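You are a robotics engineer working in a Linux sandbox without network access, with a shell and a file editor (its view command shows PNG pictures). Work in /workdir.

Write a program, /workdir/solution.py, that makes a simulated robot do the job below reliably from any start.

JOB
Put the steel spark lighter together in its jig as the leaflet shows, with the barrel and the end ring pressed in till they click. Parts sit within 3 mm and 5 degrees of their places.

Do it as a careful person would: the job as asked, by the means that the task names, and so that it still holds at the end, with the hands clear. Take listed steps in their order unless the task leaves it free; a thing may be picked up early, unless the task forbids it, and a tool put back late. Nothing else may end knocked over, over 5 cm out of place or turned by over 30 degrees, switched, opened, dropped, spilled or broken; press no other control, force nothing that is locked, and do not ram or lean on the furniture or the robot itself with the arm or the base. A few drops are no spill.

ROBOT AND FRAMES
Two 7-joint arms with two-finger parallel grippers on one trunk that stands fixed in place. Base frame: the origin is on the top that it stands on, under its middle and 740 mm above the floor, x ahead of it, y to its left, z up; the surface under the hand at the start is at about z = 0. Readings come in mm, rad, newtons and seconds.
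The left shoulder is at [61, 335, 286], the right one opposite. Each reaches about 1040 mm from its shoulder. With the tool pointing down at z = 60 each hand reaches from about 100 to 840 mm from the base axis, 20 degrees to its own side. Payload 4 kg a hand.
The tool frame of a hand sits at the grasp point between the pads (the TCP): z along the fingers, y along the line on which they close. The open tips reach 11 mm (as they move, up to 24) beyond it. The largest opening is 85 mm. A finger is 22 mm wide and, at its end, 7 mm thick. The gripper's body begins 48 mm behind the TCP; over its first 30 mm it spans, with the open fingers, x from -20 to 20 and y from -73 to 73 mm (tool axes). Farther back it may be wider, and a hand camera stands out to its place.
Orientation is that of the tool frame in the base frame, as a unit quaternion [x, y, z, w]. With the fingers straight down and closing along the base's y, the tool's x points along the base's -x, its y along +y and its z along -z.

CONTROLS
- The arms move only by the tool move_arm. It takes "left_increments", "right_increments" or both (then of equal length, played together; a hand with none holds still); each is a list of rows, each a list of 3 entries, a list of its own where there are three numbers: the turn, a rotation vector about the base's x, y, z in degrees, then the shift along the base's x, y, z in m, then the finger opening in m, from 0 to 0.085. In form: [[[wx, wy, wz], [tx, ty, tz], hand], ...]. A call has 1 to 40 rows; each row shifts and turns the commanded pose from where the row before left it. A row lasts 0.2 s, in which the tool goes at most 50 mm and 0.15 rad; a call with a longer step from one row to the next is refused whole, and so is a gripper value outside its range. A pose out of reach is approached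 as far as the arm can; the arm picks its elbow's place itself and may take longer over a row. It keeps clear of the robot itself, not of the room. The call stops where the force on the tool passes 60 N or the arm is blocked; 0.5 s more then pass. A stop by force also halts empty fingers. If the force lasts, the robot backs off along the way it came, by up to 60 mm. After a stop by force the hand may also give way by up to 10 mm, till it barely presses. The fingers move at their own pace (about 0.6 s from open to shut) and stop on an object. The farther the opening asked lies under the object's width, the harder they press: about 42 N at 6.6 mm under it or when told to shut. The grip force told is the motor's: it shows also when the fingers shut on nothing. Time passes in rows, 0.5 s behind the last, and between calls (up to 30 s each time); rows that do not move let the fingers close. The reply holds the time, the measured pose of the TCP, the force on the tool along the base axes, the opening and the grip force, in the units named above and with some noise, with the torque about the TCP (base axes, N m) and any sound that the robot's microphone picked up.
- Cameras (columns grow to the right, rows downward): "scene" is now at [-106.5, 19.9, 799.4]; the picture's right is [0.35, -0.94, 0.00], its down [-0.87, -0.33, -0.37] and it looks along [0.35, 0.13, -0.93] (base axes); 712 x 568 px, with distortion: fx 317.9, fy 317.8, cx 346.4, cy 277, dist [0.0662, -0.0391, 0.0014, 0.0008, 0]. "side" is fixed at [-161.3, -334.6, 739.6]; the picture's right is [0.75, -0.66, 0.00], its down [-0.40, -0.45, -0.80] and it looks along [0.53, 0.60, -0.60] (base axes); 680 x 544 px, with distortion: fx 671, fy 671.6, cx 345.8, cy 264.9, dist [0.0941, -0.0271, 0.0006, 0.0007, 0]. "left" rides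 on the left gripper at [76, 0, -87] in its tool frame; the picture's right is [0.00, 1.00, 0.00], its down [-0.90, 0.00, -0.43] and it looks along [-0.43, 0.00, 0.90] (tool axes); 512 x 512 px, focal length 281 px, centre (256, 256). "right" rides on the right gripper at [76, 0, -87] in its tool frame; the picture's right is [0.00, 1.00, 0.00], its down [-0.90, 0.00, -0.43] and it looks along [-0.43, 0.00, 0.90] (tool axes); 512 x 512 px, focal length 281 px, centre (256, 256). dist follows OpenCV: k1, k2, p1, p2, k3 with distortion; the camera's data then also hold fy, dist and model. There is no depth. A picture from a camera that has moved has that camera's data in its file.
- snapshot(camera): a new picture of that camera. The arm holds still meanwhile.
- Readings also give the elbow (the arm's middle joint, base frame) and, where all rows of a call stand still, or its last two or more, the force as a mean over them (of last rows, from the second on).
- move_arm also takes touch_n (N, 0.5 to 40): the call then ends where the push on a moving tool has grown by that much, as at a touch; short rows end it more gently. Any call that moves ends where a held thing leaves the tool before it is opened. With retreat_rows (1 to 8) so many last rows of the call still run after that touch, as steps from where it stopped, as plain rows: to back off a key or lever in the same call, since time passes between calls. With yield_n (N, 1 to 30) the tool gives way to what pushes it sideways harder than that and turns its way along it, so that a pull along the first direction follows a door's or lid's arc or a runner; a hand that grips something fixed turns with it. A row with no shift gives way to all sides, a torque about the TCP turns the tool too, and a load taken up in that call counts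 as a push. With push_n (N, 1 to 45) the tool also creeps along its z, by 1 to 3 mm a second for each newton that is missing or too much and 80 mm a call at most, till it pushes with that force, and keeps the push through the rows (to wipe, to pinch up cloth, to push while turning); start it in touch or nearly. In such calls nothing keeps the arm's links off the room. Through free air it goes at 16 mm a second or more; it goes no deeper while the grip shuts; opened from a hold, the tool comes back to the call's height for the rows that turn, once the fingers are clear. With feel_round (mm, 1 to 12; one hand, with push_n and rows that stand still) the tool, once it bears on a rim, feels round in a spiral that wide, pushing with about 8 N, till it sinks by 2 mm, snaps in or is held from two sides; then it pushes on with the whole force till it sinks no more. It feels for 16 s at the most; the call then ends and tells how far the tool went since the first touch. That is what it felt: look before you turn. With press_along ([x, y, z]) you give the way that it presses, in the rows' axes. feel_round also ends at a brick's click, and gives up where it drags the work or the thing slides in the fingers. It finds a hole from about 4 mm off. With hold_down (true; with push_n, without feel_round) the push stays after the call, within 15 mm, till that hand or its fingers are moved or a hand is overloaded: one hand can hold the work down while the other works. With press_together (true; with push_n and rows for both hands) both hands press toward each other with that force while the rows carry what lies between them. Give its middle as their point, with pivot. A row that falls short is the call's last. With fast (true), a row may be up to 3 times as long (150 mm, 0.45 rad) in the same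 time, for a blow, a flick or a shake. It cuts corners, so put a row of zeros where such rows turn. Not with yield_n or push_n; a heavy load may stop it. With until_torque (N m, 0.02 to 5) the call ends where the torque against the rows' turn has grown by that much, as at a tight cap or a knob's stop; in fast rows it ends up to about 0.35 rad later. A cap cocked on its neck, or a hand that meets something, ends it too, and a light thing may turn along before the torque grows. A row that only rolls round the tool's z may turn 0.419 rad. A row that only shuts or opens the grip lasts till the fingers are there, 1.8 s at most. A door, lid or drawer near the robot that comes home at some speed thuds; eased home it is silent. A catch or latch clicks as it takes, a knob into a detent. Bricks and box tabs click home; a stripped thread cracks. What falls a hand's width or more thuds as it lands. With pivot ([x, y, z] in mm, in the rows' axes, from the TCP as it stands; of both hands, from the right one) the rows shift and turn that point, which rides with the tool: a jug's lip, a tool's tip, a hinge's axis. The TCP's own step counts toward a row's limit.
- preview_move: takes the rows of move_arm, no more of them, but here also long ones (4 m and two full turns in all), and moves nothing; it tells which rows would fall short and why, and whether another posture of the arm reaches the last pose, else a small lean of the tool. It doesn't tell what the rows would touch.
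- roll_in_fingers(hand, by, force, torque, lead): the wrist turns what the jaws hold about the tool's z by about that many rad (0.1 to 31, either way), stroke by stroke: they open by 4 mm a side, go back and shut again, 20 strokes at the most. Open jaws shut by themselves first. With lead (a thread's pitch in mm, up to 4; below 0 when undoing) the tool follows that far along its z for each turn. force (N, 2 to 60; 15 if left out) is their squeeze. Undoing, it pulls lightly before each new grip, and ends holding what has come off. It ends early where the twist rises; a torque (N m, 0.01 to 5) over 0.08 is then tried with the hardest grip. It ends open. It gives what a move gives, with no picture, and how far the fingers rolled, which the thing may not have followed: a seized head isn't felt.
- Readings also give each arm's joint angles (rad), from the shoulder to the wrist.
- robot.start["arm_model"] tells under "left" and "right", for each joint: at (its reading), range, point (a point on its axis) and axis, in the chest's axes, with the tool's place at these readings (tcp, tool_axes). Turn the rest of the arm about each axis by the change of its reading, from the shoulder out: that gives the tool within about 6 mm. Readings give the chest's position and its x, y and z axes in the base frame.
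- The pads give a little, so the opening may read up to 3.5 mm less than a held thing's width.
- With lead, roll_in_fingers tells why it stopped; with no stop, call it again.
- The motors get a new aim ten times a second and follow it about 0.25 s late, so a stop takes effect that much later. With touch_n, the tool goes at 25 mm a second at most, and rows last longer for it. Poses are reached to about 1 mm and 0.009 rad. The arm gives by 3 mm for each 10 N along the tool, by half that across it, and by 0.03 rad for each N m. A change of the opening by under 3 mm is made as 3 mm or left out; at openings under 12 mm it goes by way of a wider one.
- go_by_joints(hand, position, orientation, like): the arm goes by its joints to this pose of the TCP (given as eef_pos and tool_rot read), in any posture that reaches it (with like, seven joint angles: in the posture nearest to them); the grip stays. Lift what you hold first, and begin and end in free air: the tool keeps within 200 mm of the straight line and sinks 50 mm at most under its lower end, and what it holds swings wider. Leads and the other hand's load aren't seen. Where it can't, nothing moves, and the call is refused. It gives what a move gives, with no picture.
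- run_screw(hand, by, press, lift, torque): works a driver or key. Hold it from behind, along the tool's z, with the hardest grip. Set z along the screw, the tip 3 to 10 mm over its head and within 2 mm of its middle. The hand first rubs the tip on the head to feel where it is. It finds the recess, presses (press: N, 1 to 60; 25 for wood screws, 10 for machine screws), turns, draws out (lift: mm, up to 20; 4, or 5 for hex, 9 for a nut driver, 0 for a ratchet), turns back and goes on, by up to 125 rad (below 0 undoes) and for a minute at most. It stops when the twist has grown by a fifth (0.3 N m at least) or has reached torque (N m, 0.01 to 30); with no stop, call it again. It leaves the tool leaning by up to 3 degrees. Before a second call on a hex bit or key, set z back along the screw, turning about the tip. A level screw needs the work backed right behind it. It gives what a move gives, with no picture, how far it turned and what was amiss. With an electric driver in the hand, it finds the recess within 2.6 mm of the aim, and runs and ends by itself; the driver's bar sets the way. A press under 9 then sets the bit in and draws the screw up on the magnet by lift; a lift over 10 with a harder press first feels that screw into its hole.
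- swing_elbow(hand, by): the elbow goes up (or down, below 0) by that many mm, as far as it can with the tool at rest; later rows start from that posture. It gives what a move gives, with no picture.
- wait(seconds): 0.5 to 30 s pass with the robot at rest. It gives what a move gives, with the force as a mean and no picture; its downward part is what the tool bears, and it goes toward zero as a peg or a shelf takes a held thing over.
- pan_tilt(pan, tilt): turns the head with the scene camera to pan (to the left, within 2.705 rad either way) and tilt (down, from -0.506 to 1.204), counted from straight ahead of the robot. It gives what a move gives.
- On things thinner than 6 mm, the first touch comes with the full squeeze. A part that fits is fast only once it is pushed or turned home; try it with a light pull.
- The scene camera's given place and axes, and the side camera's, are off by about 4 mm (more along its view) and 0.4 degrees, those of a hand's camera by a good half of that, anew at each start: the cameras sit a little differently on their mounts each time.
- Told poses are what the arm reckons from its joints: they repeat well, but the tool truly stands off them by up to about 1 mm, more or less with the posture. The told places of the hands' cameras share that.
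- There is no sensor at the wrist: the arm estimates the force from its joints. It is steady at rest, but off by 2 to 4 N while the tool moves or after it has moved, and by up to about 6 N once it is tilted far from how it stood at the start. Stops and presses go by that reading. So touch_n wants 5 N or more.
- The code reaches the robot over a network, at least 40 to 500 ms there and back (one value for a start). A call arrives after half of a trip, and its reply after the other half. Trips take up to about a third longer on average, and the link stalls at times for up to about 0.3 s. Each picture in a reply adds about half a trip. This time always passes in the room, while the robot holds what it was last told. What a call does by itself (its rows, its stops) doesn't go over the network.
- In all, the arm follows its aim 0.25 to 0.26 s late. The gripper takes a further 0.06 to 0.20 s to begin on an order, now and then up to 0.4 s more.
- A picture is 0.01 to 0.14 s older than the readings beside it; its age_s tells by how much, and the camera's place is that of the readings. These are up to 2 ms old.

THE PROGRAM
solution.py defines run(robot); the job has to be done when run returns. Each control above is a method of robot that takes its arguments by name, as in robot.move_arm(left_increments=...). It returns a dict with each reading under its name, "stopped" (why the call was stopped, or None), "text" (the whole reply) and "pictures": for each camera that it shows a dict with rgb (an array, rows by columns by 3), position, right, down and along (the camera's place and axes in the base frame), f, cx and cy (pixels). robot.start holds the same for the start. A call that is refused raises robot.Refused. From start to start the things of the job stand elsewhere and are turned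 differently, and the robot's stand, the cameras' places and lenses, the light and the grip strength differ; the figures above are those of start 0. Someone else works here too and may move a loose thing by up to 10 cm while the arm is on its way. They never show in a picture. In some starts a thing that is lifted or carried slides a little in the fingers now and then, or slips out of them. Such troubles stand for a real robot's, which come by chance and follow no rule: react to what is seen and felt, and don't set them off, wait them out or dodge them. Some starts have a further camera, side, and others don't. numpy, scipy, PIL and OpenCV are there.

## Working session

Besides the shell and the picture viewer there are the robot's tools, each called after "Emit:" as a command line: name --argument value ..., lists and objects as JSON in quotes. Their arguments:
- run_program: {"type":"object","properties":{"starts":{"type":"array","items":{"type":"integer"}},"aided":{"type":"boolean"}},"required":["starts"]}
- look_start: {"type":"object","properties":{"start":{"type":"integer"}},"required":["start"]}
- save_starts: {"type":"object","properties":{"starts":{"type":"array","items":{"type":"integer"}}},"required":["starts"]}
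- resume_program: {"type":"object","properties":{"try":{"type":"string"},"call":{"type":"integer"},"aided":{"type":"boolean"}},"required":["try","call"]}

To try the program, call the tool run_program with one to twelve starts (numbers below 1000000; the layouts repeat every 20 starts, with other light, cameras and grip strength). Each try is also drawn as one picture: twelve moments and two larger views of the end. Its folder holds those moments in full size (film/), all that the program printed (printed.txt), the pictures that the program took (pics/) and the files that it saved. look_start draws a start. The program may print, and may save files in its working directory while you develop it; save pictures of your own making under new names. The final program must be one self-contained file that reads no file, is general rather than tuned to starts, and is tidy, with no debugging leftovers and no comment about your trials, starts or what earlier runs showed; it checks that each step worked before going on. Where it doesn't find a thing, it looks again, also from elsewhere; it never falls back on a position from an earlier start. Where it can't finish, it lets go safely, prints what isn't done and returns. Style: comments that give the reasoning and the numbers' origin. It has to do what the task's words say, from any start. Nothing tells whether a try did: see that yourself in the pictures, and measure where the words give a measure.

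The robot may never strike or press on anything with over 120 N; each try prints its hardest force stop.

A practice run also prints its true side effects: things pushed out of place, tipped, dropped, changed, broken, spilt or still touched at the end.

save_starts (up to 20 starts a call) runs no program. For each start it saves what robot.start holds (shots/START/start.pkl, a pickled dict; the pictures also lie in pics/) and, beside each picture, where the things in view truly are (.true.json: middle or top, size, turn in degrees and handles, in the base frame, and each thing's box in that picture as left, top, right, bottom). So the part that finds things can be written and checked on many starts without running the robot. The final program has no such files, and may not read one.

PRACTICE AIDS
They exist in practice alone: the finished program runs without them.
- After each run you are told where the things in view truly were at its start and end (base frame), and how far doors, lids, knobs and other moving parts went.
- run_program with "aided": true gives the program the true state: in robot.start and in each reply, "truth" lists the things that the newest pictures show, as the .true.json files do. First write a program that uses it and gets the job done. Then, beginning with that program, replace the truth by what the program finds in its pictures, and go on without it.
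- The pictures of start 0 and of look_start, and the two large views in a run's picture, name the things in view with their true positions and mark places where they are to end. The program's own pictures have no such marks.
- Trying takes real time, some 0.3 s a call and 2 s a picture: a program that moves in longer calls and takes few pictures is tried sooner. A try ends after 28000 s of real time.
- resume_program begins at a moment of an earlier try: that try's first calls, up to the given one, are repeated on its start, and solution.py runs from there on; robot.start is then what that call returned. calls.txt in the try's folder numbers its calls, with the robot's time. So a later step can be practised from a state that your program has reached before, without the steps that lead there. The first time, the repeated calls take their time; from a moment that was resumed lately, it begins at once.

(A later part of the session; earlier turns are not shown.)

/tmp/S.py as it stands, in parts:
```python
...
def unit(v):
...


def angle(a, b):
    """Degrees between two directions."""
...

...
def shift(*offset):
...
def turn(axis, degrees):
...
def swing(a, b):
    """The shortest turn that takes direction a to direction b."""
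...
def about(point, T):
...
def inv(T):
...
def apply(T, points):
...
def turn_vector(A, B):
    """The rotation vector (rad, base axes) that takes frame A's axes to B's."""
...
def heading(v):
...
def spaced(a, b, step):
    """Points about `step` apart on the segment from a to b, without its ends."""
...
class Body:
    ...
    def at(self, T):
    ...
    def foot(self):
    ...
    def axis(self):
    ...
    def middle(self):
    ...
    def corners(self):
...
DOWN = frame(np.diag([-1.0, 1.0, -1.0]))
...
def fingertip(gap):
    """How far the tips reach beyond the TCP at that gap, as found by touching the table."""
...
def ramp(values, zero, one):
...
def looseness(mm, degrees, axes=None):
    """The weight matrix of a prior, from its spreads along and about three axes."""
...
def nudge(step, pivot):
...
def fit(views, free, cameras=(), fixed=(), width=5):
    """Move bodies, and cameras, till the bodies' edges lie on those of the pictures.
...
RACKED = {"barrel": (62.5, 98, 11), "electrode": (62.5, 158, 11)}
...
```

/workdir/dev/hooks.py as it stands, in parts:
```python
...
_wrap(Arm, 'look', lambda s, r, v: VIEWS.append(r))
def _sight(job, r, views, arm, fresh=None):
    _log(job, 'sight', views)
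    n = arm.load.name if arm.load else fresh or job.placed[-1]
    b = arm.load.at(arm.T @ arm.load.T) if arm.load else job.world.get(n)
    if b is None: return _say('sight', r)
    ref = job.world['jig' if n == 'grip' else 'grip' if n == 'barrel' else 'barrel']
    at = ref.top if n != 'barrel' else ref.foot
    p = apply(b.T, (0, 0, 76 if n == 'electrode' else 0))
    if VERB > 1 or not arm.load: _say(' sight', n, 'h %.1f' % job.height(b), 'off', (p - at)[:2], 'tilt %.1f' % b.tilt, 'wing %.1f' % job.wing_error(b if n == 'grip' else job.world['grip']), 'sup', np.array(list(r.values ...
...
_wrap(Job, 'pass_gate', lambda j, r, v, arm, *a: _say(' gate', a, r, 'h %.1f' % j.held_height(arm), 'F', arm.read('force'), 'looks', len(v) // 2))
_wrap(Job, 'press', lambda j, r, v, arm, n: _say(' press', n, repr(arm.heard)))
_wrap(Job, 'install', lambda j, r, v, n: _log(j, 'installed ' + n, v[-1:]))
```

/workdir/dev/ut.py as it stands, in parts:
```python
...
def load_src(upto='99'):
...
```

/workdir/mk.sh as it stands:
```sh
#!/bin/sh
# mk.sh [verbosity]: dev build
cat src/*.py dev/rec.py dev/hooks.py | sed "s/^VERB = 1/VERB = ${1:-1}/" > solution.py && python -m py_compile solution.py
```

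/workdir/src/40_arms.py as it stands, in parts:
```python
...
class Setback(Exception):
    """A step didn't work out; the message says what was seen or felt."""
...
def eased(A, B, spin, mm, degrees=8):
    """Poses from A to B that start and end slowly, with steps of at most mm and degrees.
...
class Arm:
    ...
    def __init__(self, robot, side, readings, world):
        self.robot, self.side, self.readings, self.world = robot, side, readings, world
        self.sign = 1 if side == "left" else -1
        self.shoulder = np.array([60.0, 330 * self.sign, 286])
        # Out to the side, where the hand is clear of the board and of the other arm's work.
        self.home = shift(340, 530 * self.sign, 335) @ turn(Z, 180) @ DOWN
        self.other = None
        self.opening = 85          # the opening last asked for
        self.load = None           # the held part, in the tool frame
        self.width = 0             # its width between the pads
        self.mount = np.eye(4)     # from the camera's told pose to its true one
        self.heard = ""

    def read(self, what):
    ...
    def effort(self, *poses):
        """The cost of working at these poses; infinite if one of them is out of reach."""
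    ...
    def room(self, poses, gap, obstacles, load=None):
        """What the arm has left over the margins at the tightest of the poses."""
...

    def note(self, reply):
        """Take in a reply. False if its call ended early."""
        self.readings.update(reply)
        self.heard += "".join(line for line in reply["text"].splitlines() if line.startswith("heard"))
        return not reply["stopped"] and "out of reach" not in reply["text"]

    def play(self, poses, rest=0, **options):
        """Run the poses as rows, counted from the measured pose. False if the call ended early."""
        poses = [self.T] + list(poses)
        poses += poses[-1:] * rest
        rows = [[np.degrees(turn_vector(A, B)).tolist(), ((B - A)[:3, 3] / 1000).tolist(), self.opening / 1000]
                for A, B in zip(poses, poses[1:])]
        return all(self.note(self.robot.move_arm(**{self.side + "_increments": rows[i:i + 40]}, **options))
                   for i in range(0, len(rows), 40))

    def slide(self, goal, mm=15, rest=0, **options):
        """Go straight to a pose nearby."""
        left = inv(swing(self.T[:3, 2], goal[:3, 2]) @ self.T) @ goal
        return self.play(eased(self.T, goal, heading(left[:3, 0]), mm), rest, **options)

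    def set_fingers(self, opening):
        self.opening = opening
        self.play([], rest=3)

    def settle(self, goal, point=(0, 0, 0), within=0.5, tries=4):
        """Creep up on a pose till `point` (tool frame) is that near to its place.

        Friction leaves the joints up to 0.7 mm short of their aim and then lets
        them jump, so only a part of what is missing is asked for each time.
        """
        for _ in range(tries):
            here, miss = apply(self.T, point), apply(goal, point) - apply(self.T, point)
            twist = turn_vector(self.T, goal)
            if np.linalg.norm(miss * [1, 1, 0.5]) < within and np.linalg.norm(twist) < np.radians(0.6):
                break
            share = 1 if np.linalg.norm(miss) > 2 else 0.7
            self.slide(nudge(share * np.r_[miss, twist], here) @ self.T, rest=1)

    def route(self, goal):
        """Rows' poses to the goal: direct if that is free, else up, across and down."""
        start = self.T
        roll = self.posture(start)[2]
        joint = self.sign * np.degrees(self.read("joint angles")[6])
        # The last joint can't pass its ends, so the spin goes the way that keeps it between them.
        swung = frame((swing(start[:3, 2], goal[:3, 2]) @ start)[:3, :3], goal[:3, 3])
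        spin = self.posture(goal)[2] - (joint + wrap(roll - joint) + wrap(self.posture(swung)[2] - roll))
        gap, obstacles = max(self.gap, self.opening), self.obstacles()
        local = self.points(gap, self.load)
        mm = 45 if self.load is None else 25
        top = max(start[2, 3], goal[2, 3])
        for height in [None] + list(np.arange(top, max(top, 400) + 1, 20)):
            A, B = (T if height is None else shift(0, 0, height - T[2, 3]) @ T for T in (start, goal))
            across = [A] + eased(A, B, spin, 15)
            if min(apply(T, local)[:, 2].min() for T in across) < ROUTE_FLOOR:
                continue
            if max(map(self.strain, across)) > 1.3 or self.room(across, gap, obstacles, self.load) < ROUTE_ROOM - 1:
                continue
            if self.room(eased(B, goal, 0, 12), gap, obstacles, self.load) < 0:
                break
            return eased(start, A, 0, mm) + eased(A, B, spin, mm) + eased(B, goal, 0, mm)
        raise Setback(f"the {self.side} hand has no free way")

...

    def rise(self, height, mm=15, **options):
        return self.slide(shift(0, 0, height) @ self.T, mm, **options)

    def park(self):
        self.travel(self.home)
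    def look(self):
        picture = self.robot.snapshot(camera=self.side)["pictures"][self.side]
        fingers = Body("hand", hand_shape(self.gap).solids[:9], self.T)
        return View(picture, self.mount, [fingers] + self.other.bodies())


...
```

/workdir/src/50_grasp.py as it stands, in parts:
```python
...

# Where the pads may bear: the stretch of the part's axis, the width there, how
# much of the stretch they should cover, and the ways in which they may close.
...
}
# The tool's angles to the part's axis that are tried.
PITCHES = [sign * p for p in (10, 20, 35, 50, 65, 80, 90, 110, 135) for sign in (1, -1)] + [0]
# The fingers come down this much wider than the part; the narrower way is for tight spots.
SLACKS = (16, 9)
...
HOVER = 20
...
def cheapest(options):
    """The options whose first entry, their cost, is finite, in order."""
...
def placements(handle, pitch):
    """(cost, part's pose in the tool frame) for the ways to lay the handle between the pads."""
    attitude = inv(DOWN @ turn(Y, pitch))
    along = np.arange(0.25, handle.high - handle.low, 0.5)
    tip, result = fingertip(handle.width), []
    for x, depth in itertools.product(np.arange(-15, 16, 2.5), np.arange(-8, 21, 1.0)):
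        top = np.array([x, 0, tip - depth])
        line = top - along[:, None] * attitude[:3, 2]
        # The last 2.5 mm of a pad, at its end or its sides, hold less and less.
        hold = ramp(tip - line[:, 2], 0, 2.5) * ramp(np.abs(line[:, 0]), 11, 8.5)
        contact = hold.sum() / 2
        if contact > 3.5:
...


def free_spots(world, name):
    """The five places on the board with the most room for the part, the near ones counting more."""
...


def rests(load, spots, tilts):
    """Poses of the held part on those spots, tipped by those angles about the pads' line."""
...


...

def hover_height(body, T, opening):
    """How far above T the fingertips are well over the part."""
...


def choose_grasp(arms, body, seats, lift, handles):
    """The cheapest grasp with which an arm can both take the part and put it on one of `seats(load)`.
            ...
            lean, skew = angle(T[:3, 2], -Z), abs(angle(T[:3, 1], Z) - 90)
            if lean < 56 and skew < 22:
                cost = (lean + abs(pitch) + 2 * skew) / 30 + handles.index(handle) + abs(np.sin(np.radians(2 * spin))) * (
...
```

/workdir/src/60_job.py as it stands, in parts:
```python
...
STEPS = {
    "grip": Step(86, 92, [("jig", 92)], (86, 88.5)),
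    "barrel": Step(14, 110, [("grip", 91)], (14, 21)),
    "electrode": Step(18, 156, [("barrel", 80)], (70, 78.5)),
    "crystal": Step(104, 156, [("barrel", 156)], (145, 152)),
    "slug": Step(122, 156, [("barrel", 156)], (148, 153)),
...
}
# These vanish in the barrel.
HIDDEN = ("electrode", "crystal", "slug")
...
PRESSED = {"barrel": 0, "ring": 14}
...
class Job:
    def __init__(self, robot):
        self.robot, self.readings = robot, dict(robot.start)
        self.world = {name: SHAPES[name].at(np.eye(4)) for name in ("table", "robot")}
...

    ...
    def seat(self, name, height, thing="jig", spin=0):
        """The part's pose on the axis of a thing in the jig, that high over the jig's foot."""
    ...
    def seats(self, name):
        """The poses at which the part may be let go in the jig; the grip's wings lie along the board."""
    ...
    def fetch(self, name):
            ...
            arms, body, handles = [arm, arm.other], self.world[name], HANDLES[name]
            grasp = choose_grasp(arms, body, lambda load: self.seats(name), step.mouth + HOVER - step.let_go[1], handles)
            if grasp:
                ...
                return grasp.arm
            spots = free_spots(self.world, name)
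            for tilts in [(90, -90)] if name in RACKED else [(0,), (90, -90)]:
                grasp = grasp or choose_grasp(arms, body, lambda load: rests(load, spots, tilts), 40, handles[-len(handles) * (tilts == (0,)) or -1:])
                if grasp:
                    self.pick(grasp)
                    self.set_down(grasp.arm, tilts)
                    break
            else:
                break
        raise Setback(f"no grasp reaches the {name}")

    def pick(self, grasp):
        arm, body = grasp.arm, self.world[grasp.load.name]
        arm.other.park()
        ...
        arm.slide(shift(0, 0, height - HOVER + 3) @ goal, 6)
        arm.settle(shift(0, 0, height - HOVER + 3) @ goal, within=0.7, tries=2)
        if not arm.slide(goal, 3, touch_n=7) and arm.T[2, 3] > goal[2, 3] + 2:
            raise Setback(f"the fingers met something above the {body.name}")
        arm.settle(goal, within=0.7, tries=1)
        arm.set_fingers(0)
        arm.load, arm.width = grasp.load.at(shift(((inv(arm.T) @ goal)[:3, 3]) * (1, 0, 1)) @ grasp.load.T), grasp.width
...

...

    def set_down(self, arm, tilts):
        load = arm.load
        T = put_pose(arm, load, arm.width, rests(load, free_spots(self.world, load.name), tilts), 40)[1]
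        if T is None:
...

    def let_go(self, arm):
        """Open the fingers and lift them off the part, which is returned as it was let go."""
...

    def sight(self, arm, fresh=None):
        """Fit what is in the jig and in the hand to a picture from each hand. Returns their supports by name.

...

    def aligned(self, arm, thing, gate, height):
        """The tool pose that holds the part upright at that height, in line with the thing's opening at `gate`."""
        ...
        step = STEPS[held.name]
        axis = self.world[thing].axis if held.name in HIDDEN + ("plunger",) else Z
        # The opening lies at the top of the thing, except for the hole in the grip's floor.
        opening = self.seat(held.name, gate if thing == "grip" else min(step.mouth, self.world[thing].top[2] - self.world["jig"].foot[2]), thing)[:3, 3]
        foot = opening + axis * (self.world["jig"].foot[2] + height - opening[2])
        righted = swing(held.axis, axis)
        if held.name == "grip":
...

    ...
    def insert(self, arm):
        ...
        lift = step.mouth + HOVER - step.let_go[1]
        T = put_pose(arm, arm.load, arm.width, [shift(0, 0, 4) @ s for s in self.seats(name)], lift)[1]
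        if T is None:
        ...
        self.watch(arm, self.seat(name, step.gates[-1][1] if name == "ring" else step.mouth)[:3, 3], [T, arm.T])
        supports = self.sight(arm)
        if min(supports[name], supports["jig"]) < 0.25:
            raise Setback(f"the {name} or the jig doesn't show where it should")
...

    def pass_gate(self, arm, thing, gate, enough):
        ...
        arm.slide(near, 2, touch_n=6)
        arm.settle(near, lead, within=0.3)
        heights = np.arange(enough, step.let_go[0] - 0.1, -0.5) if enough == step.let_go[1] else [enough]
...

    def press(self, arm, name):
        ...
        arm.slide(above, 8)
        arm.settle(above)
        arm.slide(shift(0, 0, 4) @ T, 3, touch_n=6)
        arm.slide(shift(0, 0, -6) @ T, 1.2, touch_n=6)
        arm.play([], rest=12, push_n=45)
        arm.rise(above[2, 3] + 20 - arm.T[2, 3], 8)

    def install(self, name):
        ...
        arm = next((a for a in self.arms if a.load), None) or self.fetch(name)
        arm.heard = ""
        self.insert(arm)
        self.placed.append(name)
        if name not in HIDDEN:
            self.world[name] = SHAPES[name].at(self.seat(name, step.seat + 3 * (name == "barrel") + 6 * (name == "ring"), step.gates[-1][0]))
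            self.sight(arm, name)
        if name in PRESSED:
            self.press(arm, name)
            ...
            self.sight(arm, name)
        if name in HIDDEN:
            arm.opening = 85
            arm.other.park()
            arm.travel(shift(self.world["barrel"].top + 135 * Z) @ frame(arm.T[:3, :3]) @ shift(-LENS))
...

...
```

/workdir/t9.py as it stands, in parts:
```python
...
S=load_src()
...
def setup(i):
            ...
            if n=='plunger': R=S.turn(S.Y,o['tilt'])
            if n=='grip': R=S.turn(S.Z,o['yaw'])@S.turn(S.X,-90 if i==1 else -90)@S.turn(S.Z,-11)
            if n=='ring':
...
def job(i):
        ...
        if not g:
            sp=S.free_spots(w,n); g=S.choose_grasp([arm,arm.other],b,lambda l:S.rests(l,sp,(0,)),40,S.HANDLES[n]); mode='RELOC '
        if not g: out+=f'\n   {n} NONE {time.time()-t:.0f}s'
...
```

```bash
cd /workdir && python - <<'E'
p='src/40_arms.py'; s=open(p).read()
a=s.index('    def note(self'); b=s.index('    def route(self')
s=s[:a]+'''    def note(self, reply):
        """Take in a reply. False if its call ended early."""
        self.readings.update(reply)
        self.readings["sounds"] += [line for line in reply["text"].splitlines() if line.startswith("heard")]
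        return not reply["stopped"] and "out of reach" not in reply["text"]

    def play(self, poses, rest=0, **options):
        """Run the poses as rows. False if the call ended early."""
        poses = [self.aim] + list(poses)
        poses += poses[-1:] * rest
        rows = [[np.degrees(turn_vector(A, B)).tolist(), ((B - A)[:3, 3] / 1000).tolist(), self.opening / 1000]
                for A, B in zip(poses, poses[1:])]
        whole = all(self.note(self.robot.move_arm(**{self.side + "_increments": rows[i:i + 40]}, **options))
                    for i in range(0, len(rows), 40))
        # Friction makes the tool hunt round its aim by about 0.4 mm and 0.2 degrees.
        # That is averaged out; a bigger miss means that the robot has changed the aim.
        miss = np.r_[(self.T - poses[-1])[:3, 3], turn_vector(poses[-1], self.T)]
        hunting = np.repeat([np.linalg.norm(miss[:3]) < 1.6, np.linalg.norm(miss[3:]) < 0.015], 3)
        self.aim = nudge(miss * np.where(hunting, 0.25, 1), poses[-1][:3, 3]) @ poses[-1]
        return whole

    def slide(self, goal, mm=15, **options):
        """Go straight to a pose nearby, in rows of that length."""
        left = inv(swing(self.aim[:3, 2], goal[:3, 2]) @ self.aim) @ goal
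        return self.play(eased(self.aim, goal, heading(left[:3, 0]), mm), **options)

    def rise(self, height, mm=15):
        return self.slide(shift(0, 0, height) @ self.aim, mm)

    def set_fingers(self, opening):
        self.opening = opening
        self.play([], rest=3)

    def settle(self, goal, point, within):
        """Come down the last 2 mm anew, a few times at most, till `point` (tool frame) is that near sideways."""
        for _ in range(3):
            if np.linalg.norm((apply(goal, point) - apply(self.T, point))[:2]) < within:
                break
            self.play([shift(0, 0, z) @ goal for z in (2, 2, 1.3, 0.6, 0)])

'''+s[b:]
s=s.replace('''        self.heard = ""
''','''        self.aim = self.T          # the pose last asked for
''')
s=s.replace('''        start = self.T
        roll''','''        start = self.aim
        roll''')
s=s.replace('''    def rise(self, height, mm=15, **options):
        return self.slide(shift(0, 0, height) @ self.T, mm, **options)

''','')
s=s.replace('''        picture = self.robot.snapshot(camera=self.side)["pictures"][self.side]
''','''        self.note(self.robot.snapshot(camera=self.side))
        picture = self.readings["pictures"][self.side]
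''')
open(p,'w').write(s)

p='src/50_grasp.py'; s=open(p).read()
a=s.index('# Where the pads may bear'); b=s.index('# The tool\'s angles')
s=s[:a]+'''# Where the pads may bear: the ends of the line of contact (across, up), the width
# there, how much of the line they should cover, and the ways in which they may close.
Handle = collections.namedtuple("Handle", "start end width cover spins")
ROUND = range(0, 360, 15)
HANDLES = {
    # The grip is taken by its hub, between the wings, or else by the wing tips.
    "grip": [Handle((0, 23.7), (0, 0), 24, 13, (0, 180, 15, 195, -15, 165)), Handle((-5, 15), (5, 15), 64, 10, (90, 270))],
    "barrel": [Handle((0, 142), (0, 80), 19, 18, ROUND)],
    "electrode": [Handle((0, 86), (0, 76), 14, 7, ROUND)],
    "crystal": [Handle((0, 18), (0, 0), 14, 10, ROUND)],
    "slug": [Handle((0, 14), (0, 0), 14, 8, ROUND)],
    "plunger": [Handle((0, 50), (0, 15), 11, 14, ROUND)],
    "ring": [Handle((0, 12), (0, 0), 25, 10, ROUND)],
}
'''+s[b:]
s=s.replace('''# The fingers come down''','''# Farther from upright than this, the hand's body comes too near the table.
MOST_LEAN = 56
# The fingers come down''')
a=s.index('    attitude = inv(DOWN @ turn(Y, pitch))'); b=s.index('def free_spots')
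s=s[:a]+'''    start, end = (np.array([x, 0, z]) for x, z in (handle.start, handle.end))
    tip, result = fingertip(handle.width), []
    for x, depth in itertools.product(np.arange(-15, 16, 2.5), np.arange(-7.5, 21, 1.0)):
        held = shift(x, 0, tip - depth) @ inv(DOWN @ turn(Y, pitch)) @ shift(-start)
        line = apply(held, spaced(start, end, 0.5))
        # The last 2.5 mm of a pad, at its end or its sides, hold less and less.
        hold = ramp(tip - line[:, 2], 0, 2.5) * ramp(np.abs(line[:, 0]), 11, 8.5)
        contact = hold.sum() / 2
        if contact > 3.5:
            off_middle = abs(hold @ line[:, 0] / hold.sum())
            result.append((3 * max(0, 1 - contact / (handle.cover - 1.25)) + off_middle / 10 + depth / 100, held))
    # Of those that reach equally far along the part, the three best are enough.
    ranks = collections.defaultdict(itertools.count)
    return [o for o in cheapest(result) if next(ranks[round(o[1][2, 3])]) < 3]


'''+s[b:]
a=s.index('def rests('); b=s.index('def hover_height')
s=s[:a]+'''def rests(load, spots, lying):
    """Poses of the held part on those spots: standing, or lying across the robot's front."""
    pads = unit(load.T[1, :3] * (1, 1, 0))
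    for spot, tilt, spin in itertools.product(spots, (90, -90) if lying else (0,), range(0, 360, 30)):
        body = load.at(turn(Z, spin) @ turn(pads, tilt))
        if abs(body.axis[0]) < 0.6:
            yield shift(spot - (*body.middle[:2], body.corners[:, 2].min())) @ body.T


def put_poses(arm, load, seats, lift):
    """(cost, tool pose) for the seats that the arm reaches, also from `lift` mm above, the best first."""
    poses = [seat @ inv(load.T) for seat in seats]
    return cheapest((arm.effort(T, shift(0, 0, lift) @ T) + angle(T[:3, 2], -Z) / 45, T)
                    for T in poses if angle(T[:3, 2], -Z) < MOST_LEAN)


def put_pose(arm, load, width, seats, lift):
    """The best of those at which the arm is clear of all else; the fingertips' last 5 mm are checked apart."""
    obstacles = arm.obstacles(load.name, arm.other.home)
    for cost, T in put_poses(arm, load, seats, lift):
        if arm.room([shift(0, 0, z) @ T for z in (5, lift)], min(width + SLACKS[0], 85), obstacles) >= 0:
            return cost, T
    return np.inf, None


'''+s[b:]
s=s.replace("if lean < 56 and","if lean < MOST_LEAN and")
open(p,'w').write(s)

p='src/60_job.py'; s=open(p).read()
s=s.replace('self.robot, self.readings = robot, dict(robot.start)','self.robot, self.readings = robot, dict(robot.start, sounds=[])')
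s=s.replace('(70, 78.5))','(70, 79))')
a=s.index('            spots = free_spots(self.world, name)'); b=s.index('    def pick(self')
s=s[:a]+'''            spots = free_spots(self.world, name)
            # The long parts would topple; the grip lies flat only when it is held by its wings.
            for lying in (True,) if name in RACKED else (False, True):
                grasp = choose_grasp(arms, body, lambda load: rests(load, spots, lying), 40, handles[-1:] if lying else handles)
                if grasp:
                    self.pick(grasp)
                    self.set_down(grasp.arm, lying)
                    break
            else:
                break
        raise Setback(f"no grasp reaches the {name}")

'''+s[b:]
s=s.replace('''        arm.settle(shift(0, 0, height - HOVER + 3) @ goal, within=0.7, tries=2)
''','').replace('''        arm.settle(goal, within=0.7, tries=1)
''','')
s=s.replace('def set_down(self, arm, tilts)','def set_down(self, arm, lying)').replace('load.name), tilts), 40)','load.name), lying), 40)')
s=s.replace('[shift(0, 0, 4) @ s for s in self.seats(name)]','self.seats(name)')
s=s.replace("arm.settle(near, lead, within=0.3)","arm.settle(near, lead, 0.45)")
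s=s.replace("        arm.settle(above)\n","")
s=s.replace("arm.rise(above[2, 3] + 20 - arm.T[2, 3], 8)","# The aim lies up to 20 mm deep after a push.\n        arm.rise(25, 6)\n        arm.slide(shift(0, 0, 20) @ above, 8)")
s=s.replace('        arm.heard = ""\n','        self.readings["sounds"].clear()\n')
a=s.index('    def sight(self'); b=s.index('    def aligned(self')
s=s[:a]+'''    def sight(self, arm, fresh=None, width=3):
        """Fit what is in the jig and in the hand to a picture from each hand. Returns their supports by name.

        A part and its hole show in the same pictures, so the cameras' and the arms'
        errors drop out of the offset between them. `fresh` names a part whose
        height is in question; it and the held one are sought within `width` pixels.
        """
        views = [arm.look(), arm.other.look()]
        cameras = [(views[:1], looseness(0.7, 0.15)), (views[1:], looseness(1.5, 0.3))]
        known, sought = [], []
        for name in ["jig"] + [name for name in self.placed if name not in HIDDEN]:
            body = self.world[name].at(self.world[name].T)
            if name == fresh:
                sought.append((body, looseness((0.8, 0.8, 3), (PLAY[name], PLAY[name], 3))))
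            else:
                body.T = about(body.middle, swing(body.axis, Z)) @ body.T
                body.T[2, 3] = self.world["jig"].foot[2] + (STEPS[name].seat if name in STEPS else 0)
                known.append((body, looseness((1, 1, 0.2), (PLAY[name], PLAY[name], 3))))
        if arm.load:
            # The pads leave a part free to slide along them and to swing about their line.
            sought.append((arm.load.at(arm.T @ arm.load.T), looseness((3, 0.8, 3), (1, 3, 4), arm.T)))
        bodies = [body for body, _ in known + sought]
        fixed = [b for b in self.world.values() if b.name not in [body.name for body in bodies]]
        fit(views, known, cameras, fixed + [body for body, _ in sought], width=6)
        supports = fit(views, known + sought, cameras, fixed, width)
        if arm.load:
            arm.load = arm.load.at(inv(arm.T) @ bodies[-1].T)
        self.world.update({body.name: body for body in bodies[:len(bodies) - bool(arm.load)]})
        return {body.name: support for body, support in zip(bodies, supports)}

'''+s[b:]
s=s.replace('''# These vanish''','''# How far (degrees) each can lean in its seat.
PLAY = {"jig": 0.1, "grip": 0.4, "barrel": 0.3, "plunger": 1.5, "ring": 2}
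# These vanish''')
s=s.replace('''        axis = self.world[thing].axis if held.name in HIDDEN + ("plunger",) else Z
''','').replace("foot = opening + axis *","foot = opening + Z *").replace("swing(held.axis, axis)","swing(held.axis, Z)")
s=s.replace('''        supports = self.sight(arm)
''','''        supports = self.sight(arm, width=7)
''').replace('''            self.sight(arm, name)
        if name in PRESSED''','''            self.sight(arm, name, 5)
        if name in PRESSED''').replace('''        self.sight(arm)
        self.let_go(arm)''','''        if name in HIDDEN:
            self.sight(arm)
        self.let_go(arm)''')
s=s.replace('step.seat + 3 * (name == "barrel")','step.seat + 2 * (name == "barrel")')
open(p,'w').write(s)
p='dev/hooks.py'; s=open(p).read()
s=s.replace("def _sight(job, r, views, arm, fresh=None):","def _sight(job, r, views, arm, fresh=None, width=0):").replace("repr(arm.heard)","j.readings['sounds']")
open(p,'w').write(s)
p='t9.py'; s=open(p).read()
s=s.replace("S.rests(l,sp,(0,)),40,S.HANDLES[n]); mode='RELOC '","S.rests(l,sp,False),40,S.HANDLES[n]); mode='STAND '\n        if not g: g=S.choose_grasp([arm,arm.other],b,lambda l:S.rests(l,sp,True),40,S.HANDLES[n][-1:]); mode='LIE '")
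s=s.replace("R=S.turn(S.Z,o['yaw'])@S.turn(S.X,-90 if i==1 else -90)@S.turn(S.Z,-11)","R=S.turn(S.Z,o['yaw'])@S.turn(S.X,-90)@S.turn(S.Z,-11); print(i,R[:3,2])")
open(p,'w').write(s)
E
./mk.sh 2; OMP_NUM_THREADS=1 python t9.py 1 3 7 10 13 6
```

```text
3 [1. 0. 0.]
1 [-1.  0.  0.]
1:
   grip LIE right cost 8.1 lean 27 pitch 65 top [11.04  0.   -3.84] open 80 strain 0.73 t 0.2+2.0
   crystal right cost 2.5 lean 0 pitch 0 top [ 0.   0.  -5.5] open 30 strain 0.00 t 0.2+3.6
3:
   grip NONE 2s
7:
   grip right* cost 2.5 lean 0 pitch 0 top [  0.    0.  -13.8] open 40 strain 0.85 t 0.1+0.5
   plunger NONE 4s
10:
   slug left* cost 5.0 lean 20 pitch 20 top [-2.5  0.  -5.5] open 30 strain 0.56 t 0.2+1.7
   plunger LIE left* cost 4.7 lean 14 pitch 90 top [-18.    0.   -2.5] open 27 strain 0.32 t 0.2+1.3
   ring left cost 2.5 lean 26 pitch 10 top [ 0.   0.  -9.5] open 41 strain 0.00 t 0.1+1.2
13:
   slug right cost 2.7 lean 10 pitch 10 top [-2.5  0.  -7.5] open 30 strain 0.52 t 0.2+2.0
   ring right cost 3.5 lean 1 pitch 35 top [ 0.   0.  -8.5] open 41 strain 0.18 t 0.2+2.5
6:
   slug left* cost 2.5 lean 10 pitch 10 top [ 0.   0.  -7.5] open 30 strain 0.61 t 0.1+0.5
```

Emit:
run_program --starts '[34,31]' --aided true

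```text
start 34: the program ran to its end; ended at 342 s after 143 calls; force stops 0; side effects: none; picture: runs/012_start34/film.png
truly, at the start (base frame, mm): finger grip middle [239.0, -12.0, 23.0], turned 97.0 degrees; long electrode middle [367.0, 278.0, 54.0], turned -90.0 degrees; piezo crystal middle [202.0, 259.0, 20.0], turned 155.0 degrees; striker slug middle [295.0, -136.0, 18.0], turned -97.0 degrees; push plunger middle [379.0, 42.0, 37.0], turned 161.0 degrees; steel barrel middle [367.0, 218.0, 82.0], turned -90.0 degrees; end ring middle [228.0, 176.0, 17.0], turned 28.0 degrees; upright jig middle [315.0, 120.0, 57.0], turned -90.0 degrees; spark lighter leaflet middle [546.0, 143.0, 133.0], turned -91.0 degrees; spark lighter board middle [305.0, 120.0, 28.0], turned -90.0 degrees
truly, at the end (base frame, mm): finger grip middle [315.0, 120.0, 109.0], turned 90.0 degrees; long electrode middle [368.0, 278.0, 54.0], turned -90.0 degrees; piezo crystal middle [202.0, 259.0, 20.0], turned 155.0 degrees; striker slug middle [295.0, -136.0, 18.0], turned -97.0 degrees; push plunger middle [379.0, 42.0, 37.0], turned 161.0 degrees; steel barrel middle [315.0, 120.0, 96.0], turned -120.0 degrees; end ring middle [228.0, 176.0, 17.0], turned 28.0 degrees
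#30 t87 survey 2 missing []
#36 t104 inspect grip left [238. -12.  23.] tilt 0 e[-1.2 -0.2  0.2]/0
#42 t119  pick left cost 1.3 lean 10 pitch 10 gap 24.0
#46 t128  sight grip h 110.1 off [0.76 2.31] tilt 1.2 wing 0.2 sup [0.66 0.51] e[-0.5  0.  -0.7]/0
#50 t133  sight grip h 100.0 off [ 0.35 -0.29] tilt 0.3 wing -0.1 sup [0.65 0.51] e[-1.1 -0.9  0.2]/1
#54 t143  gate ('jig', 92, 88.5) True h 86.8 F [-0.5  1.9  2.7] looks 1
#58 t148  sight grip h 86.4 off [-0.28 -0.48] tilt 0.5 wing 0.3 sup [0.66 0.54] e[-0.7 -1.  -0.3]/0
#63 t160 inspect barrel left [366. 218.  83.] tilt 0 e[-1.2 -0.3  0.8]/0
#69 t175  pick left cost 0.2 lean 0 pitch 0 gap 18.4
#73 t184  sight barrel h 127.4 off [0.57 0.99] tilt 0.3 wing 0.4 sup [0.61 0.54 0.6 ] e[-0.2 -0.3 -0.5]/0
#77 t190  sight barrel h 99.0 off [ 0.09 -0.62] tilt 0.3 wing 0.3 sup [0.62 0.56 0.61] e[-0.7 -1.  -1.2]/0
#84 t210  gate ('grip', 91, 21) True h 15.8 F [-1.8  0.8  4.9] looks 1
#88 t214  sight barrel h 16.6 off [0.27 0.09] tilt 0.0 wing 0.2 sup [0.64 0.56 0.61] e[-0.4 -0.9  0.2]/0
   #92 t=224 ['stopped in row 9 (left hand): the force on the tool changed by as much as was asked; the commanded pose now li']
   #93 t=228 ['heard: snap']
#95 t232  press barrel ['heard: snap']
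#97 t232  sight barrel h 15.1 off [0.13 0.33] tilt 0.1 wing 0.4 sup [0.63 0.56 0.61] e[-0.3 -0.8 -0.4]/0
#102 t245 inspect electrode left [368. 278.  54.] tilt 1 e[-0.3 -0.3  0. ]/1
Setback with the electrode: no grasp reaches the electrode.
#108 t259 survey 2 missing []
#113 t270 inspect electrode left [368. 278.  54.] tilt 1 e[-0.3 -0.5 -0. ]/1
Setback with the electrode: no grasp reaches the electrode.
#119 t284 survey 2 missing []
#124 t295 inspect electrode left [368. 278.  54.] tilt 1 e[-0.4 -0.3  0.1]/1
Setback with the electrode: no grasp reaches the electrode.
#130 t308 survey 2 missing []
#135 t320 inspect electrode left [368. 278.  54.] tilt 1 e[-0.1 -0.4 -0.1]/1
Setback with the electrode: no grasp reaches the electrode.
#141 t333 survey 2 missing []
Not done: the electrode isn't in
END t=342 calls=143 cpu=27

start 31: the program ran to its end; ended at 559 s after 254 calls; force stops 0; side effects: none; picture: runs/012_start31/film.png
truly, at the start (base frame, mm): finger grip middle [244.0, -176.0, 23.0], turned -120.0 degrees; long electrode middle [418.0, 178.0, 54.0], turned -90.0 degrees; piezo crystal middle [329.0, 137.0, 20.0], turned -168.0 degrees; striker slug middle [431.0, -78.0, 18.0], turned 137.0 degrees; push plunger middle [384.0, -159.0, 37.0], turned 140.0 degrees; steel barrel middle [417.0, 118.0, 82.0], turned -90.0 degrees; end ring middle [264.0, -16.0, 17.0], turned 32.0 degrees; upright jig middle [365.0, 20.0, 57.0], turned -90.0 degrees; spark lighter leaflet middle [609.0, -14.0, 133.0], turned -90.0 degrees; spark lighter board middle [355.0, 20.0, 28.0], turned -90.0 degrees
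truly, at the end (base frame, mm): finger grip middle [365.0, 20.0, 109.0], turned -89.0 degrees; long electrode middle [365.0, 20.0, 72.0], turned -134.0 degrees; piezo crystal middle [365.0, 21.0, 124.0], turned 179.0 degrees; striker slug middle [365.0, 20.0, 140.0], turned 122.0 degrees; push plunger middle [365.0, 20.0, 175.0], turned 154.0 degrees; steel barrel middle [365.0, 20.0, 96.0], turned -104.0 degrees; end ring middle [365.0, 20.0, 165.0], turned 47.0 degrees
 looks 1
#148 t332  sight crystal h 151.3 off [0.86 1.39] tilt 1.4 wing 1.0 sup [0.59 0.56 0.62 0.53] e[-0.7  1.1 -0.8]/0
#157 t350 inspect slug right [431. -76.  18.] tilt 0 e[-0.4  1.6  0.1]/0
#164 t372  pick left cost 0.6 lean 0 pitch 0 gap 14.1
#168 t381  sight slug h 173.5 off [1.08 1.09] tilt 1.5 wing 1.5 sup [0.62 0.52 0.48 0.56] e[-0.3  0.5 -1.7]/1
#172 t386  sight slug h 163.4 off [ 0.5  -0.42] tilt 0.6 wing 1.4 sup [0.62 0.51 0.54 0.5 ] e[ 0.  -0.2 -0.7]/2
#175 t394  gate ('barrel', 156, 153) True h 149.4 F [-0.8 -0.6  1.2] looks 1
#177 t394  sight slug h 147.2 off [-0.88  0.38] tilt 1.7 wing 1.8 sup [0.62 0.51 0.55 0.52] e[-1.1  0.8 -3. ]/3
#186 t413 inspect plunger left [ 384. -159.   38.] tilt 0 e[ 0.3 -0.1  0.8]/0
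#192 t426  pick left cost 0.2 lean 0 pitch 0 gap 10.6
#196 t436  sight plunger h 172.8 off [-0.45 -0.9 ] tilt 0.8 wing 1.6 sup [0.61 0.51 0.53 0.56] e[-0.5  1.  -2.1]/0
#200 t441  sight plunger h 163.6 off [ 0.05 -0.51] tilt 0.3 wing 1.6 sup [0.63 0.52 0.53 0.57] e[-0.3 -0.  -1.6]/1
#204 t452  gate ('barrel', 156, 142) True h 137.3 F [-0.8  0.1  8.7] looks 1
#208 t457  sight plunger h 137.4 off [-0.13  0.09] tilt 0.3 wing 1.5 sup [0.63 0.51 0.48 0.59] e[-0.8  0.3 -2. ]/0
#213 t470 inspect ring left [264. -16.  17.] tilt 0 e[ 0.2 -0.1  0.2]/0
#219 t488  pick left cost 1.9 lean 0 pitch 0 gap 24.7
#223 t497  sight ring h 205.9 off [0.22 0.28] tilt 1.4 wing 1.5 sup [0.63 0.51 0.52 0.6  0.63] e[-0.9  0.4 -2.1]/0
#227 t502  sight ring h 188.2 off [-0.08 -0.55] tilt 1.0 wing 1.5 sup [0.64 0.52 0.54 0.54 0.59] e[-0.4  1.  -2.8]/1
#229 t509  gate ('plunger', 181, 175) False h 175.9 F [-2.2  0.5  0.3] looks 1
#232 t511  sight ring h 187.5 off [-0.09  0.03] tilt 1.4 wing 1.5 sup [0.6  0.49 0.51 0.57 0.6 ] e[-0.5  0.6 -2.6]/1
#234 t517  gate ('plunger', 181, 175) True h 175.3 F [-0.8 -0.4 -0.3] looks 1
#237 t520  sight ring h 163.2 off [ 0.91 -0.62] tilt 0.2 wing 1.4 sup [0.65 0.49 0.58 0.5  0.57] e[-0.2 -0.2 -3. ]/0
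#239 t527  gate ('barrel', 156, 157.5) True h 149.1 F [-0.5  1.4  3.4] looks 1
#243 t530  sight ring h 148.8 off [ 0.35 -0.13] tilt 0.3 wing 1.5 sup [0.65 0.51 0.49 0.63 0.67] e[-0.8  0.3 -2.4]/0
   #247 t=540 ['stopped in row 7 (left hand): the force on the tool changed by as much as was asked; the commanded pose now li']
   #248 t=544 ['heard: snap']
#250 t549  press ring ['heard: snap']
#252 t549  sight ring h 147.8 off [-0.38  0.34] tilt 0.5 wing 1.3 sup [0.62 0.48 0.47 0.56 0.63] e[-1.   0.3 -2.6]/0
END t=558 calls=254 cpu=48
```

```bash
cd /workdir && sed -n 1,42p runs/012_start31/printed.txt | cut -c1-170; python - <<'E'
from dev.ut import *
S=load_src(); R=Run(S,'012_start31')
for e in R.L:
    if e[0]=='scene' and e[2]>195: print(e[1],e[2],[(n,e[6][n]['centre'],e[6][n]['foot_top_z'],e[6][n]['tilt']) for n in('plunger','ring')],[b[1][2,3].round(1) for b in e[4] if b[0]=='jig'])
print(e[-1])
E
python sc.py 012_start31 installed; SZ=300 HALF=20 PLAIN=1 python sc.py 012_start31 installed
```

```text
#29 t80 survey 2 missing []
#34 t92 inspect grip left [ 244. -176.   24.] tilt 0 e[ 0.4 -0.3  0.6]/0
#40 t108  pick left cost 0.5 lean 0 pitch 0 gap 23.9
#44 t116  sight grip h 113.1 off [0.36 0.98] tilt 0.9 wing 0.0 sup [0.62 0.51] e[-0.4  0.4  1.5]/0
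#48 t121  sight grip h 99.4 off [ 0.53 -0.24] tilt 0.7 wing -0.0 sup [0.64 0.52] e[-0.4  0.2  1.8]/1
#52 t131  gate ('jig', 92, 88.5) True h 86.4 F [ 0.2 -1.2  1.3] looks 1
#56 t135  sight grip h 86.6 off [ 0.18 -0.47] tilt 0.2 wing 0.1 sup [0.64 0.55] e[0.4 0.1 1.8]/0
#61 t147 inspect barrel left [417. 118.  82.] tilt 0 e[-0.  -0.2  0.3]/0
#67 t161  pick left cost 0.2 lean 0 pitch 0 gap 18.6
#71 t170  sight barrel h 129.9 off [0.86 0.49] tilt 0.7 wing 0.1 sup [0.6  0.52 0.6 ] e[ 0.2 -0.2  0.8]/1
#75 t176  sight barrel h 98.2 off [ 0.06 -1.08] tilt 0.1 wing -0.0 sup [0.6  0.54 0.56] e[-0.9  0.3  0.9]/0
#82 t195  gate ('grip', 91, 21) True h 15.3 F [-1.6  1.1  1.4] looks 1
#86 t199  sight barrel h 16.1 off [-0.14 -0.07] tilt 0.2 wing 0.1 sup [0.59 0.5  0.56] e[ 0.1 -0.2  1.7]/0
   #90 t=210 ['stopped in row 11 (left hand): the force on the tool changed by as much as was asked; the commanded pose now l']
   #91 t=213 ['heard: snap']
#93 t217  press barrel ['heard: snap']
#95 t217  sight barrel h 14.9 off [-0.05  0.19] tilt 0.0 wing 0.1 sup [0.61 0.53 0.57] e[0.  0.2 1.4]/0
#100 t230 inspect electrode left [418. 177.  54.] tilt 1 e[-0.2 -0.7  0. ]/1
#106 t243  pick left cost 1.0 lean 1 pitch 0 gap 14.1
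#110 t252  sight electrode h 172.6 off [-1.15  1.4 ] tilt 2.1 wing 0.1 sup [0.59 0.5  0.54 0.52] e[-1.   1.3 -0.2]/1
#114 t262  sight electrode h 85.3 off [ 0.76 -1.28] tilt 4.0 wing 0.2 sup [0.61 0.49 0.54 0.54] e[ 1.  -0.6 -1.6]/1
#118 t271  gate ('barrel', 80, 79) True h 74.4 F [ 0.4 -0.5  0.6] looks 1
#120 t271  sight electrode h 74.5 off [ 0.86 -0.43] tilt 0.7 wing 1.8 sup [0.6  0.51 0.58 0.48] e[ 1.1 -0.3 -1.4]/1
#130 t297 inspect crystal right [328. 139.  19.] tilt 0 e[-0.8  1.6 -0.6]/0
#136 t311  pick right cost 0.1 lean 0 pitch 0 gap 14.1
#140 t320  sight crystal h 177.2 off [-0.33 -1.12] tilt 1.6 wing 1.0 sup [0.6  0.58 0.57 0.52] e[0.1 0.2 0.8]/1
#144 t325  sight crystal h 163.0 off [-0.88  0.08] tilt 0.9 wing 1.0 sup [0.6  0.59 0.56 0.57] e[-0.7  0.4  0.3]/1
#146 t332  gate ('barrel', 156, 152) True h 151.6 F [-0.9 -2.2 -0.6] looks 1
#148 t332  sight crystal h 151.3 off [0.86 1.39] tilt 1.4 wing 1.0 sup [0.59 0.56 0.62 0.53] e[-0.7  1.1 -0.8]/0
#157 t350 inspect slug right [431. -76.  18.] tilt 0 e[-0.4  1.6  0.1]/0
#164 t372  pick left cost 0.6 lean 0 pitch 0 gap 14.1
#168 t381  sight slug h 173.5 off [1.08 1.09] tilt 1.5 wing 1.5 sup [0.62 0.52 0.48 0.56] e[-0.3  0.5 -1.7]/1
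#172 t386  sight slug h 163.4 off [ 0.5  -0.42] tilt 0.6 wing 1.4 sup [0.62 0.51 0.54 0.5 ] e[ 0.  -0.2 -0.7]/2
#175 t394  gate ('barrel', 156, 153) True h 149.4 F [-0.8 -0.6  1.2] looks 1
#177 t394  sight slug h 147.2 off [-0.88  0.38] tilt 1.7 wing 1.8 sup [0.62 0.51 0.55 0.52] e[-1.1  0.8 -3. ]/3
#186 t413 inspect plunger left [ 384. -159.   38.] tilt 0 e[ 0.3 -0.1  0.8]/0
#192 t426  pick left cost 0.2 lean 0 pitch 0 gap 10.6
#196 t436  sight plunger h 172.8 off [-0.45 -0.9 ] tilt 0.8 wing 1.6 sup [0.61 0.51 0.53 0.56] e[-0.5  1.  -2.1]/0
#200 t441  sight plunger h 163.6 off [ 0.05 -0.51] tilt 0.3 wing 1.6 sup [0.63 0.52 0.53 0.57] e[-0.3 -0.  -1.6]/1
#204 t452  gate ('barrel', 156, 142) True h 137.3 F [-0.8  0.1  8.7] looks 1
#208 t457  sight plunger h 137.4 off [-0.13  0.09] tilt 0.3 wing 1.5 sup [0.63 0.51 0.48 0.59] e[-0.8  0.3 -2. ]/0
#213 t470 inspect ring left [264. -16.  17.] tilt 0 e[ 0.2 -0.1  0.2]/0
sight 196 [('plunger', [364.0, 19.0, 211.0], [184.0, 237.0], 0), ('ring', [264.0, -16.0, 17.0], [11.0, 23.0], 0)] [np.float64(9.6)]
sight 200 [('plunger', [364.0, 20.0, 201.0], [175.0, 228.0], 1), ('ring', [264.0, -16.0, 17.0], [11.0, 23.0], 0)] [np.float64(9.3)]
sight 208 [('plunger', [365.0, 20.0, 175.0], [149.0, 202.0], 0), ('ring', [264.0, -16.0, 17.0], [11.0, 23.0], 0)] [np.float64(9.1)]
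installed plunger 208 [('plunger', [365.0, 20.0, 175.0], [149.0, 202.0], 0), ('ring', [264.0, -16.0, 17.0], [11.0, 23.0], 0)] [np.float64(9.1)]
inspect ring 213 [('plunger', [365.0, 20.0, 175.0], [149.0, 202.0], 0), ('ring', [264.0, -16.0, 17.0], [11.0, 23.0], 0)] [np.float64(9.1)]
pick 219 [('plunger', [365.0, 20.0, 175.0], [149.0, 202.0], 0), ('ring', [264.0, -16.0, 37.0], [31.0, 43.0], 0)] [np.float64(9.1)]
sight 223 [('plunger', [365.0, 20.0, 175.0], [149.0, 202.0], 0), ('ring', [365.0, 20.0, 223.0], [217.0, 229.0], 0)] [np.float64(9.0)]
sight 227 [('plunger', [365.0, 20.0, 175.0], [149.0, 202.0], 0), ('ring', [364.0, 19.0, 206.0], [199.0, 212.0], 1)] [np.float64(9.0)]
sight 232 [('plunger', [365.0, 20.0, 175.0], [149.0, 202.0], 0), ('ring', [364.0, 20.0, 205.0], [199.0, 211.0], 1)] [np.float64(8.9)]
sight 237 [('plunger', [365.0, 20.0, 175.0], [149.0, 202.0], 0), ('ring', [365.0, 20.0, 181.0], [174.0, 187.0], 0)] [np.float64(8.8)]
sight 243 [('plunger', [365.0, 20.0, 175.0], [149.0, 202.0], 0), ('ring', [365.0, 20.0, 166.0], [160.0, 172.0], 0)] [np.float64(8.7)]
sight 252 [('plunger', [365.0, 20.0, 175.0], [149.0, 202.0], 0), ('ring', [365.0, 20.0, 165.0], [159.0, 171.0], 0)] [np.float64(8.6)]
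installed ring 252 [('plunger', [365.0, 20.0, 175.0], [149.0, 202.0], 0), ('ring', [365.0, 20.0, 165.0], [159.0, 171.0], 0)] [np.float64(8.6)]
{'stopped': None, 'text': "clock: 558.4\nleft_eef_pos: [340.2, 529.3, 335.0]\nleft_tool_rot: [1.0, -0.001, -0.001, -0.002]\nleft_force: [-2.8, -1.0, 1.0]\nleft_wrist_torque: [0.23, -0.54, 0.17]\nleft_finger_gap: 13.7\nleft_finger_force: 0.0\nleft_joint angles: [-0.23, 0.079, 0.428, 1.693, -0.03, 1.377, 0.663]\nleft_elbow: [93.1, 344.0, 704.9]\nright_eef_pos: [339.6, -531.6, 334.3]\nright_tool_rot: [1.0, -0.001, 0.001, 0.002]\nright_force: [0.7, -1.7, -1.7]\nright_wrist_torque: [0.35, 0.17, 0.0]\nright_finger_gap: 84.7\nright_finger_force: 0.0\nright_joint angles: [-0.29, 0.079, 0.372, 1.693, -0.028, 1.372, 0.663]\nright_elbow: [91.9, -346.0, 704.9]\nright joints allow a turn about the tool's z of: [3.665, -2.443]\nchest position: [-0.1, -0.0, 285.7]\nchest axes: [[1.0, 0.0, 0.0], [0.0, 1.0, 0.0], [0.0, 0.0, 1.0]]\nhead pan, tilt: [-0.328, 1.194]", 'clock': 558.4, 'left_eef_pos': [340.2, 529.3, 335.0], 'left_tool_rot': [1.0, -0.001, -0.001, -0.002], 'left_force': [-2.8, -1.0, 1.0], 'left_wrist_torque': [0.23, -0.54, 0.17], 'left_finger_gap': 13.7, 'left_finger_force': 0.0, 'left_joint angles': [-0.23, 0.079, 0.428, 1.693, -0.03, 1.377, 0.663], 'left_elbow': [93.1, 344.0, 704.9], 'right_eef_pos': [339.6, -531.6, 334.3], 'right_tool_rot': [1.0, -0.001, 0.001, 0.002], 'right_force': [0.7, -1.7, -1.7], 'right_wrist_torque': [0.35, 0.17, 0.0], 'right_finger_gap': 84.7, 'right_finger_force': 0.0, 'right_joint angles': [-0.29, 0.079, 0.372, 1.693, -0.028, 1.372, 0.663], 'right_elbow': [91.9, -346.0, 704.9], "right joints allow a turn about the tool's z of": [3.665, -2.443], 'chest position': [-0.1, -0.0, 285.7], 'chest axes': [[1.0, 0.0,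 0.0], [0.0, 1.0, 0.0], [0.0, 0.0, 1.0]], 'head pan, tilt': [-0.328, 1.194], 'truth': [{'name': 'finger grip', 'centre': [365.0, 20.0, 109.0], 'size': [65.0, 24.0, 24.0], 'yaw': -89.0, 'tilt': 0, 'foot_top_z': [97.0, 121.0]}, {'name': 'long electrode', 'centre': [365.0, 20.0, 72.0], 'size': [14.0, 14.0, 86.0], 'yaw': -134.0, 'tilt': 0, 'foot_top_z': [29.0, 115.0]}, {'name': 'piezo crystal', 'centre': [365.0, 21.0, 124.0], 'size': [14.0, 14.0, 18.0], 'yaw': 179.0, 'tilt': 0, 'foot_top_z': [115.0, 133.0]}, {'name': 'striker slug', 'centre': [365.0, 20.0, 140.0], 'size': [14.0, 14.0, 14.0], 'yaw': 122.0, 'tilt': 0, 'foot_top_z': [133.0, 147.0]}, {'name': 'push plunger', 'centre': [365.0, 20.0, 175.0], 'size': [14.0, 14.0, 53.0], 'yaw': 154.0, 'tilt': 0, 'foot_top_z': [149.0, 202.0]}, {'name': 'steel barrel', 'centre': [365.0, 20.0, 96.0], 'size': [19.0, 19.0, 142.0], 'yaw': -104.0, 'tilt': 0, 'foot_top_z': [25.0, 167.0]}, {'name': 'end ring', 'centre': [365.0, 20.0, 165.0], 'size': [25.0, 25.0, 12.0], 'yaw': 47.0, 'tilt': 0, 'foot_top_z': [159.0, 171.0]}]}
```

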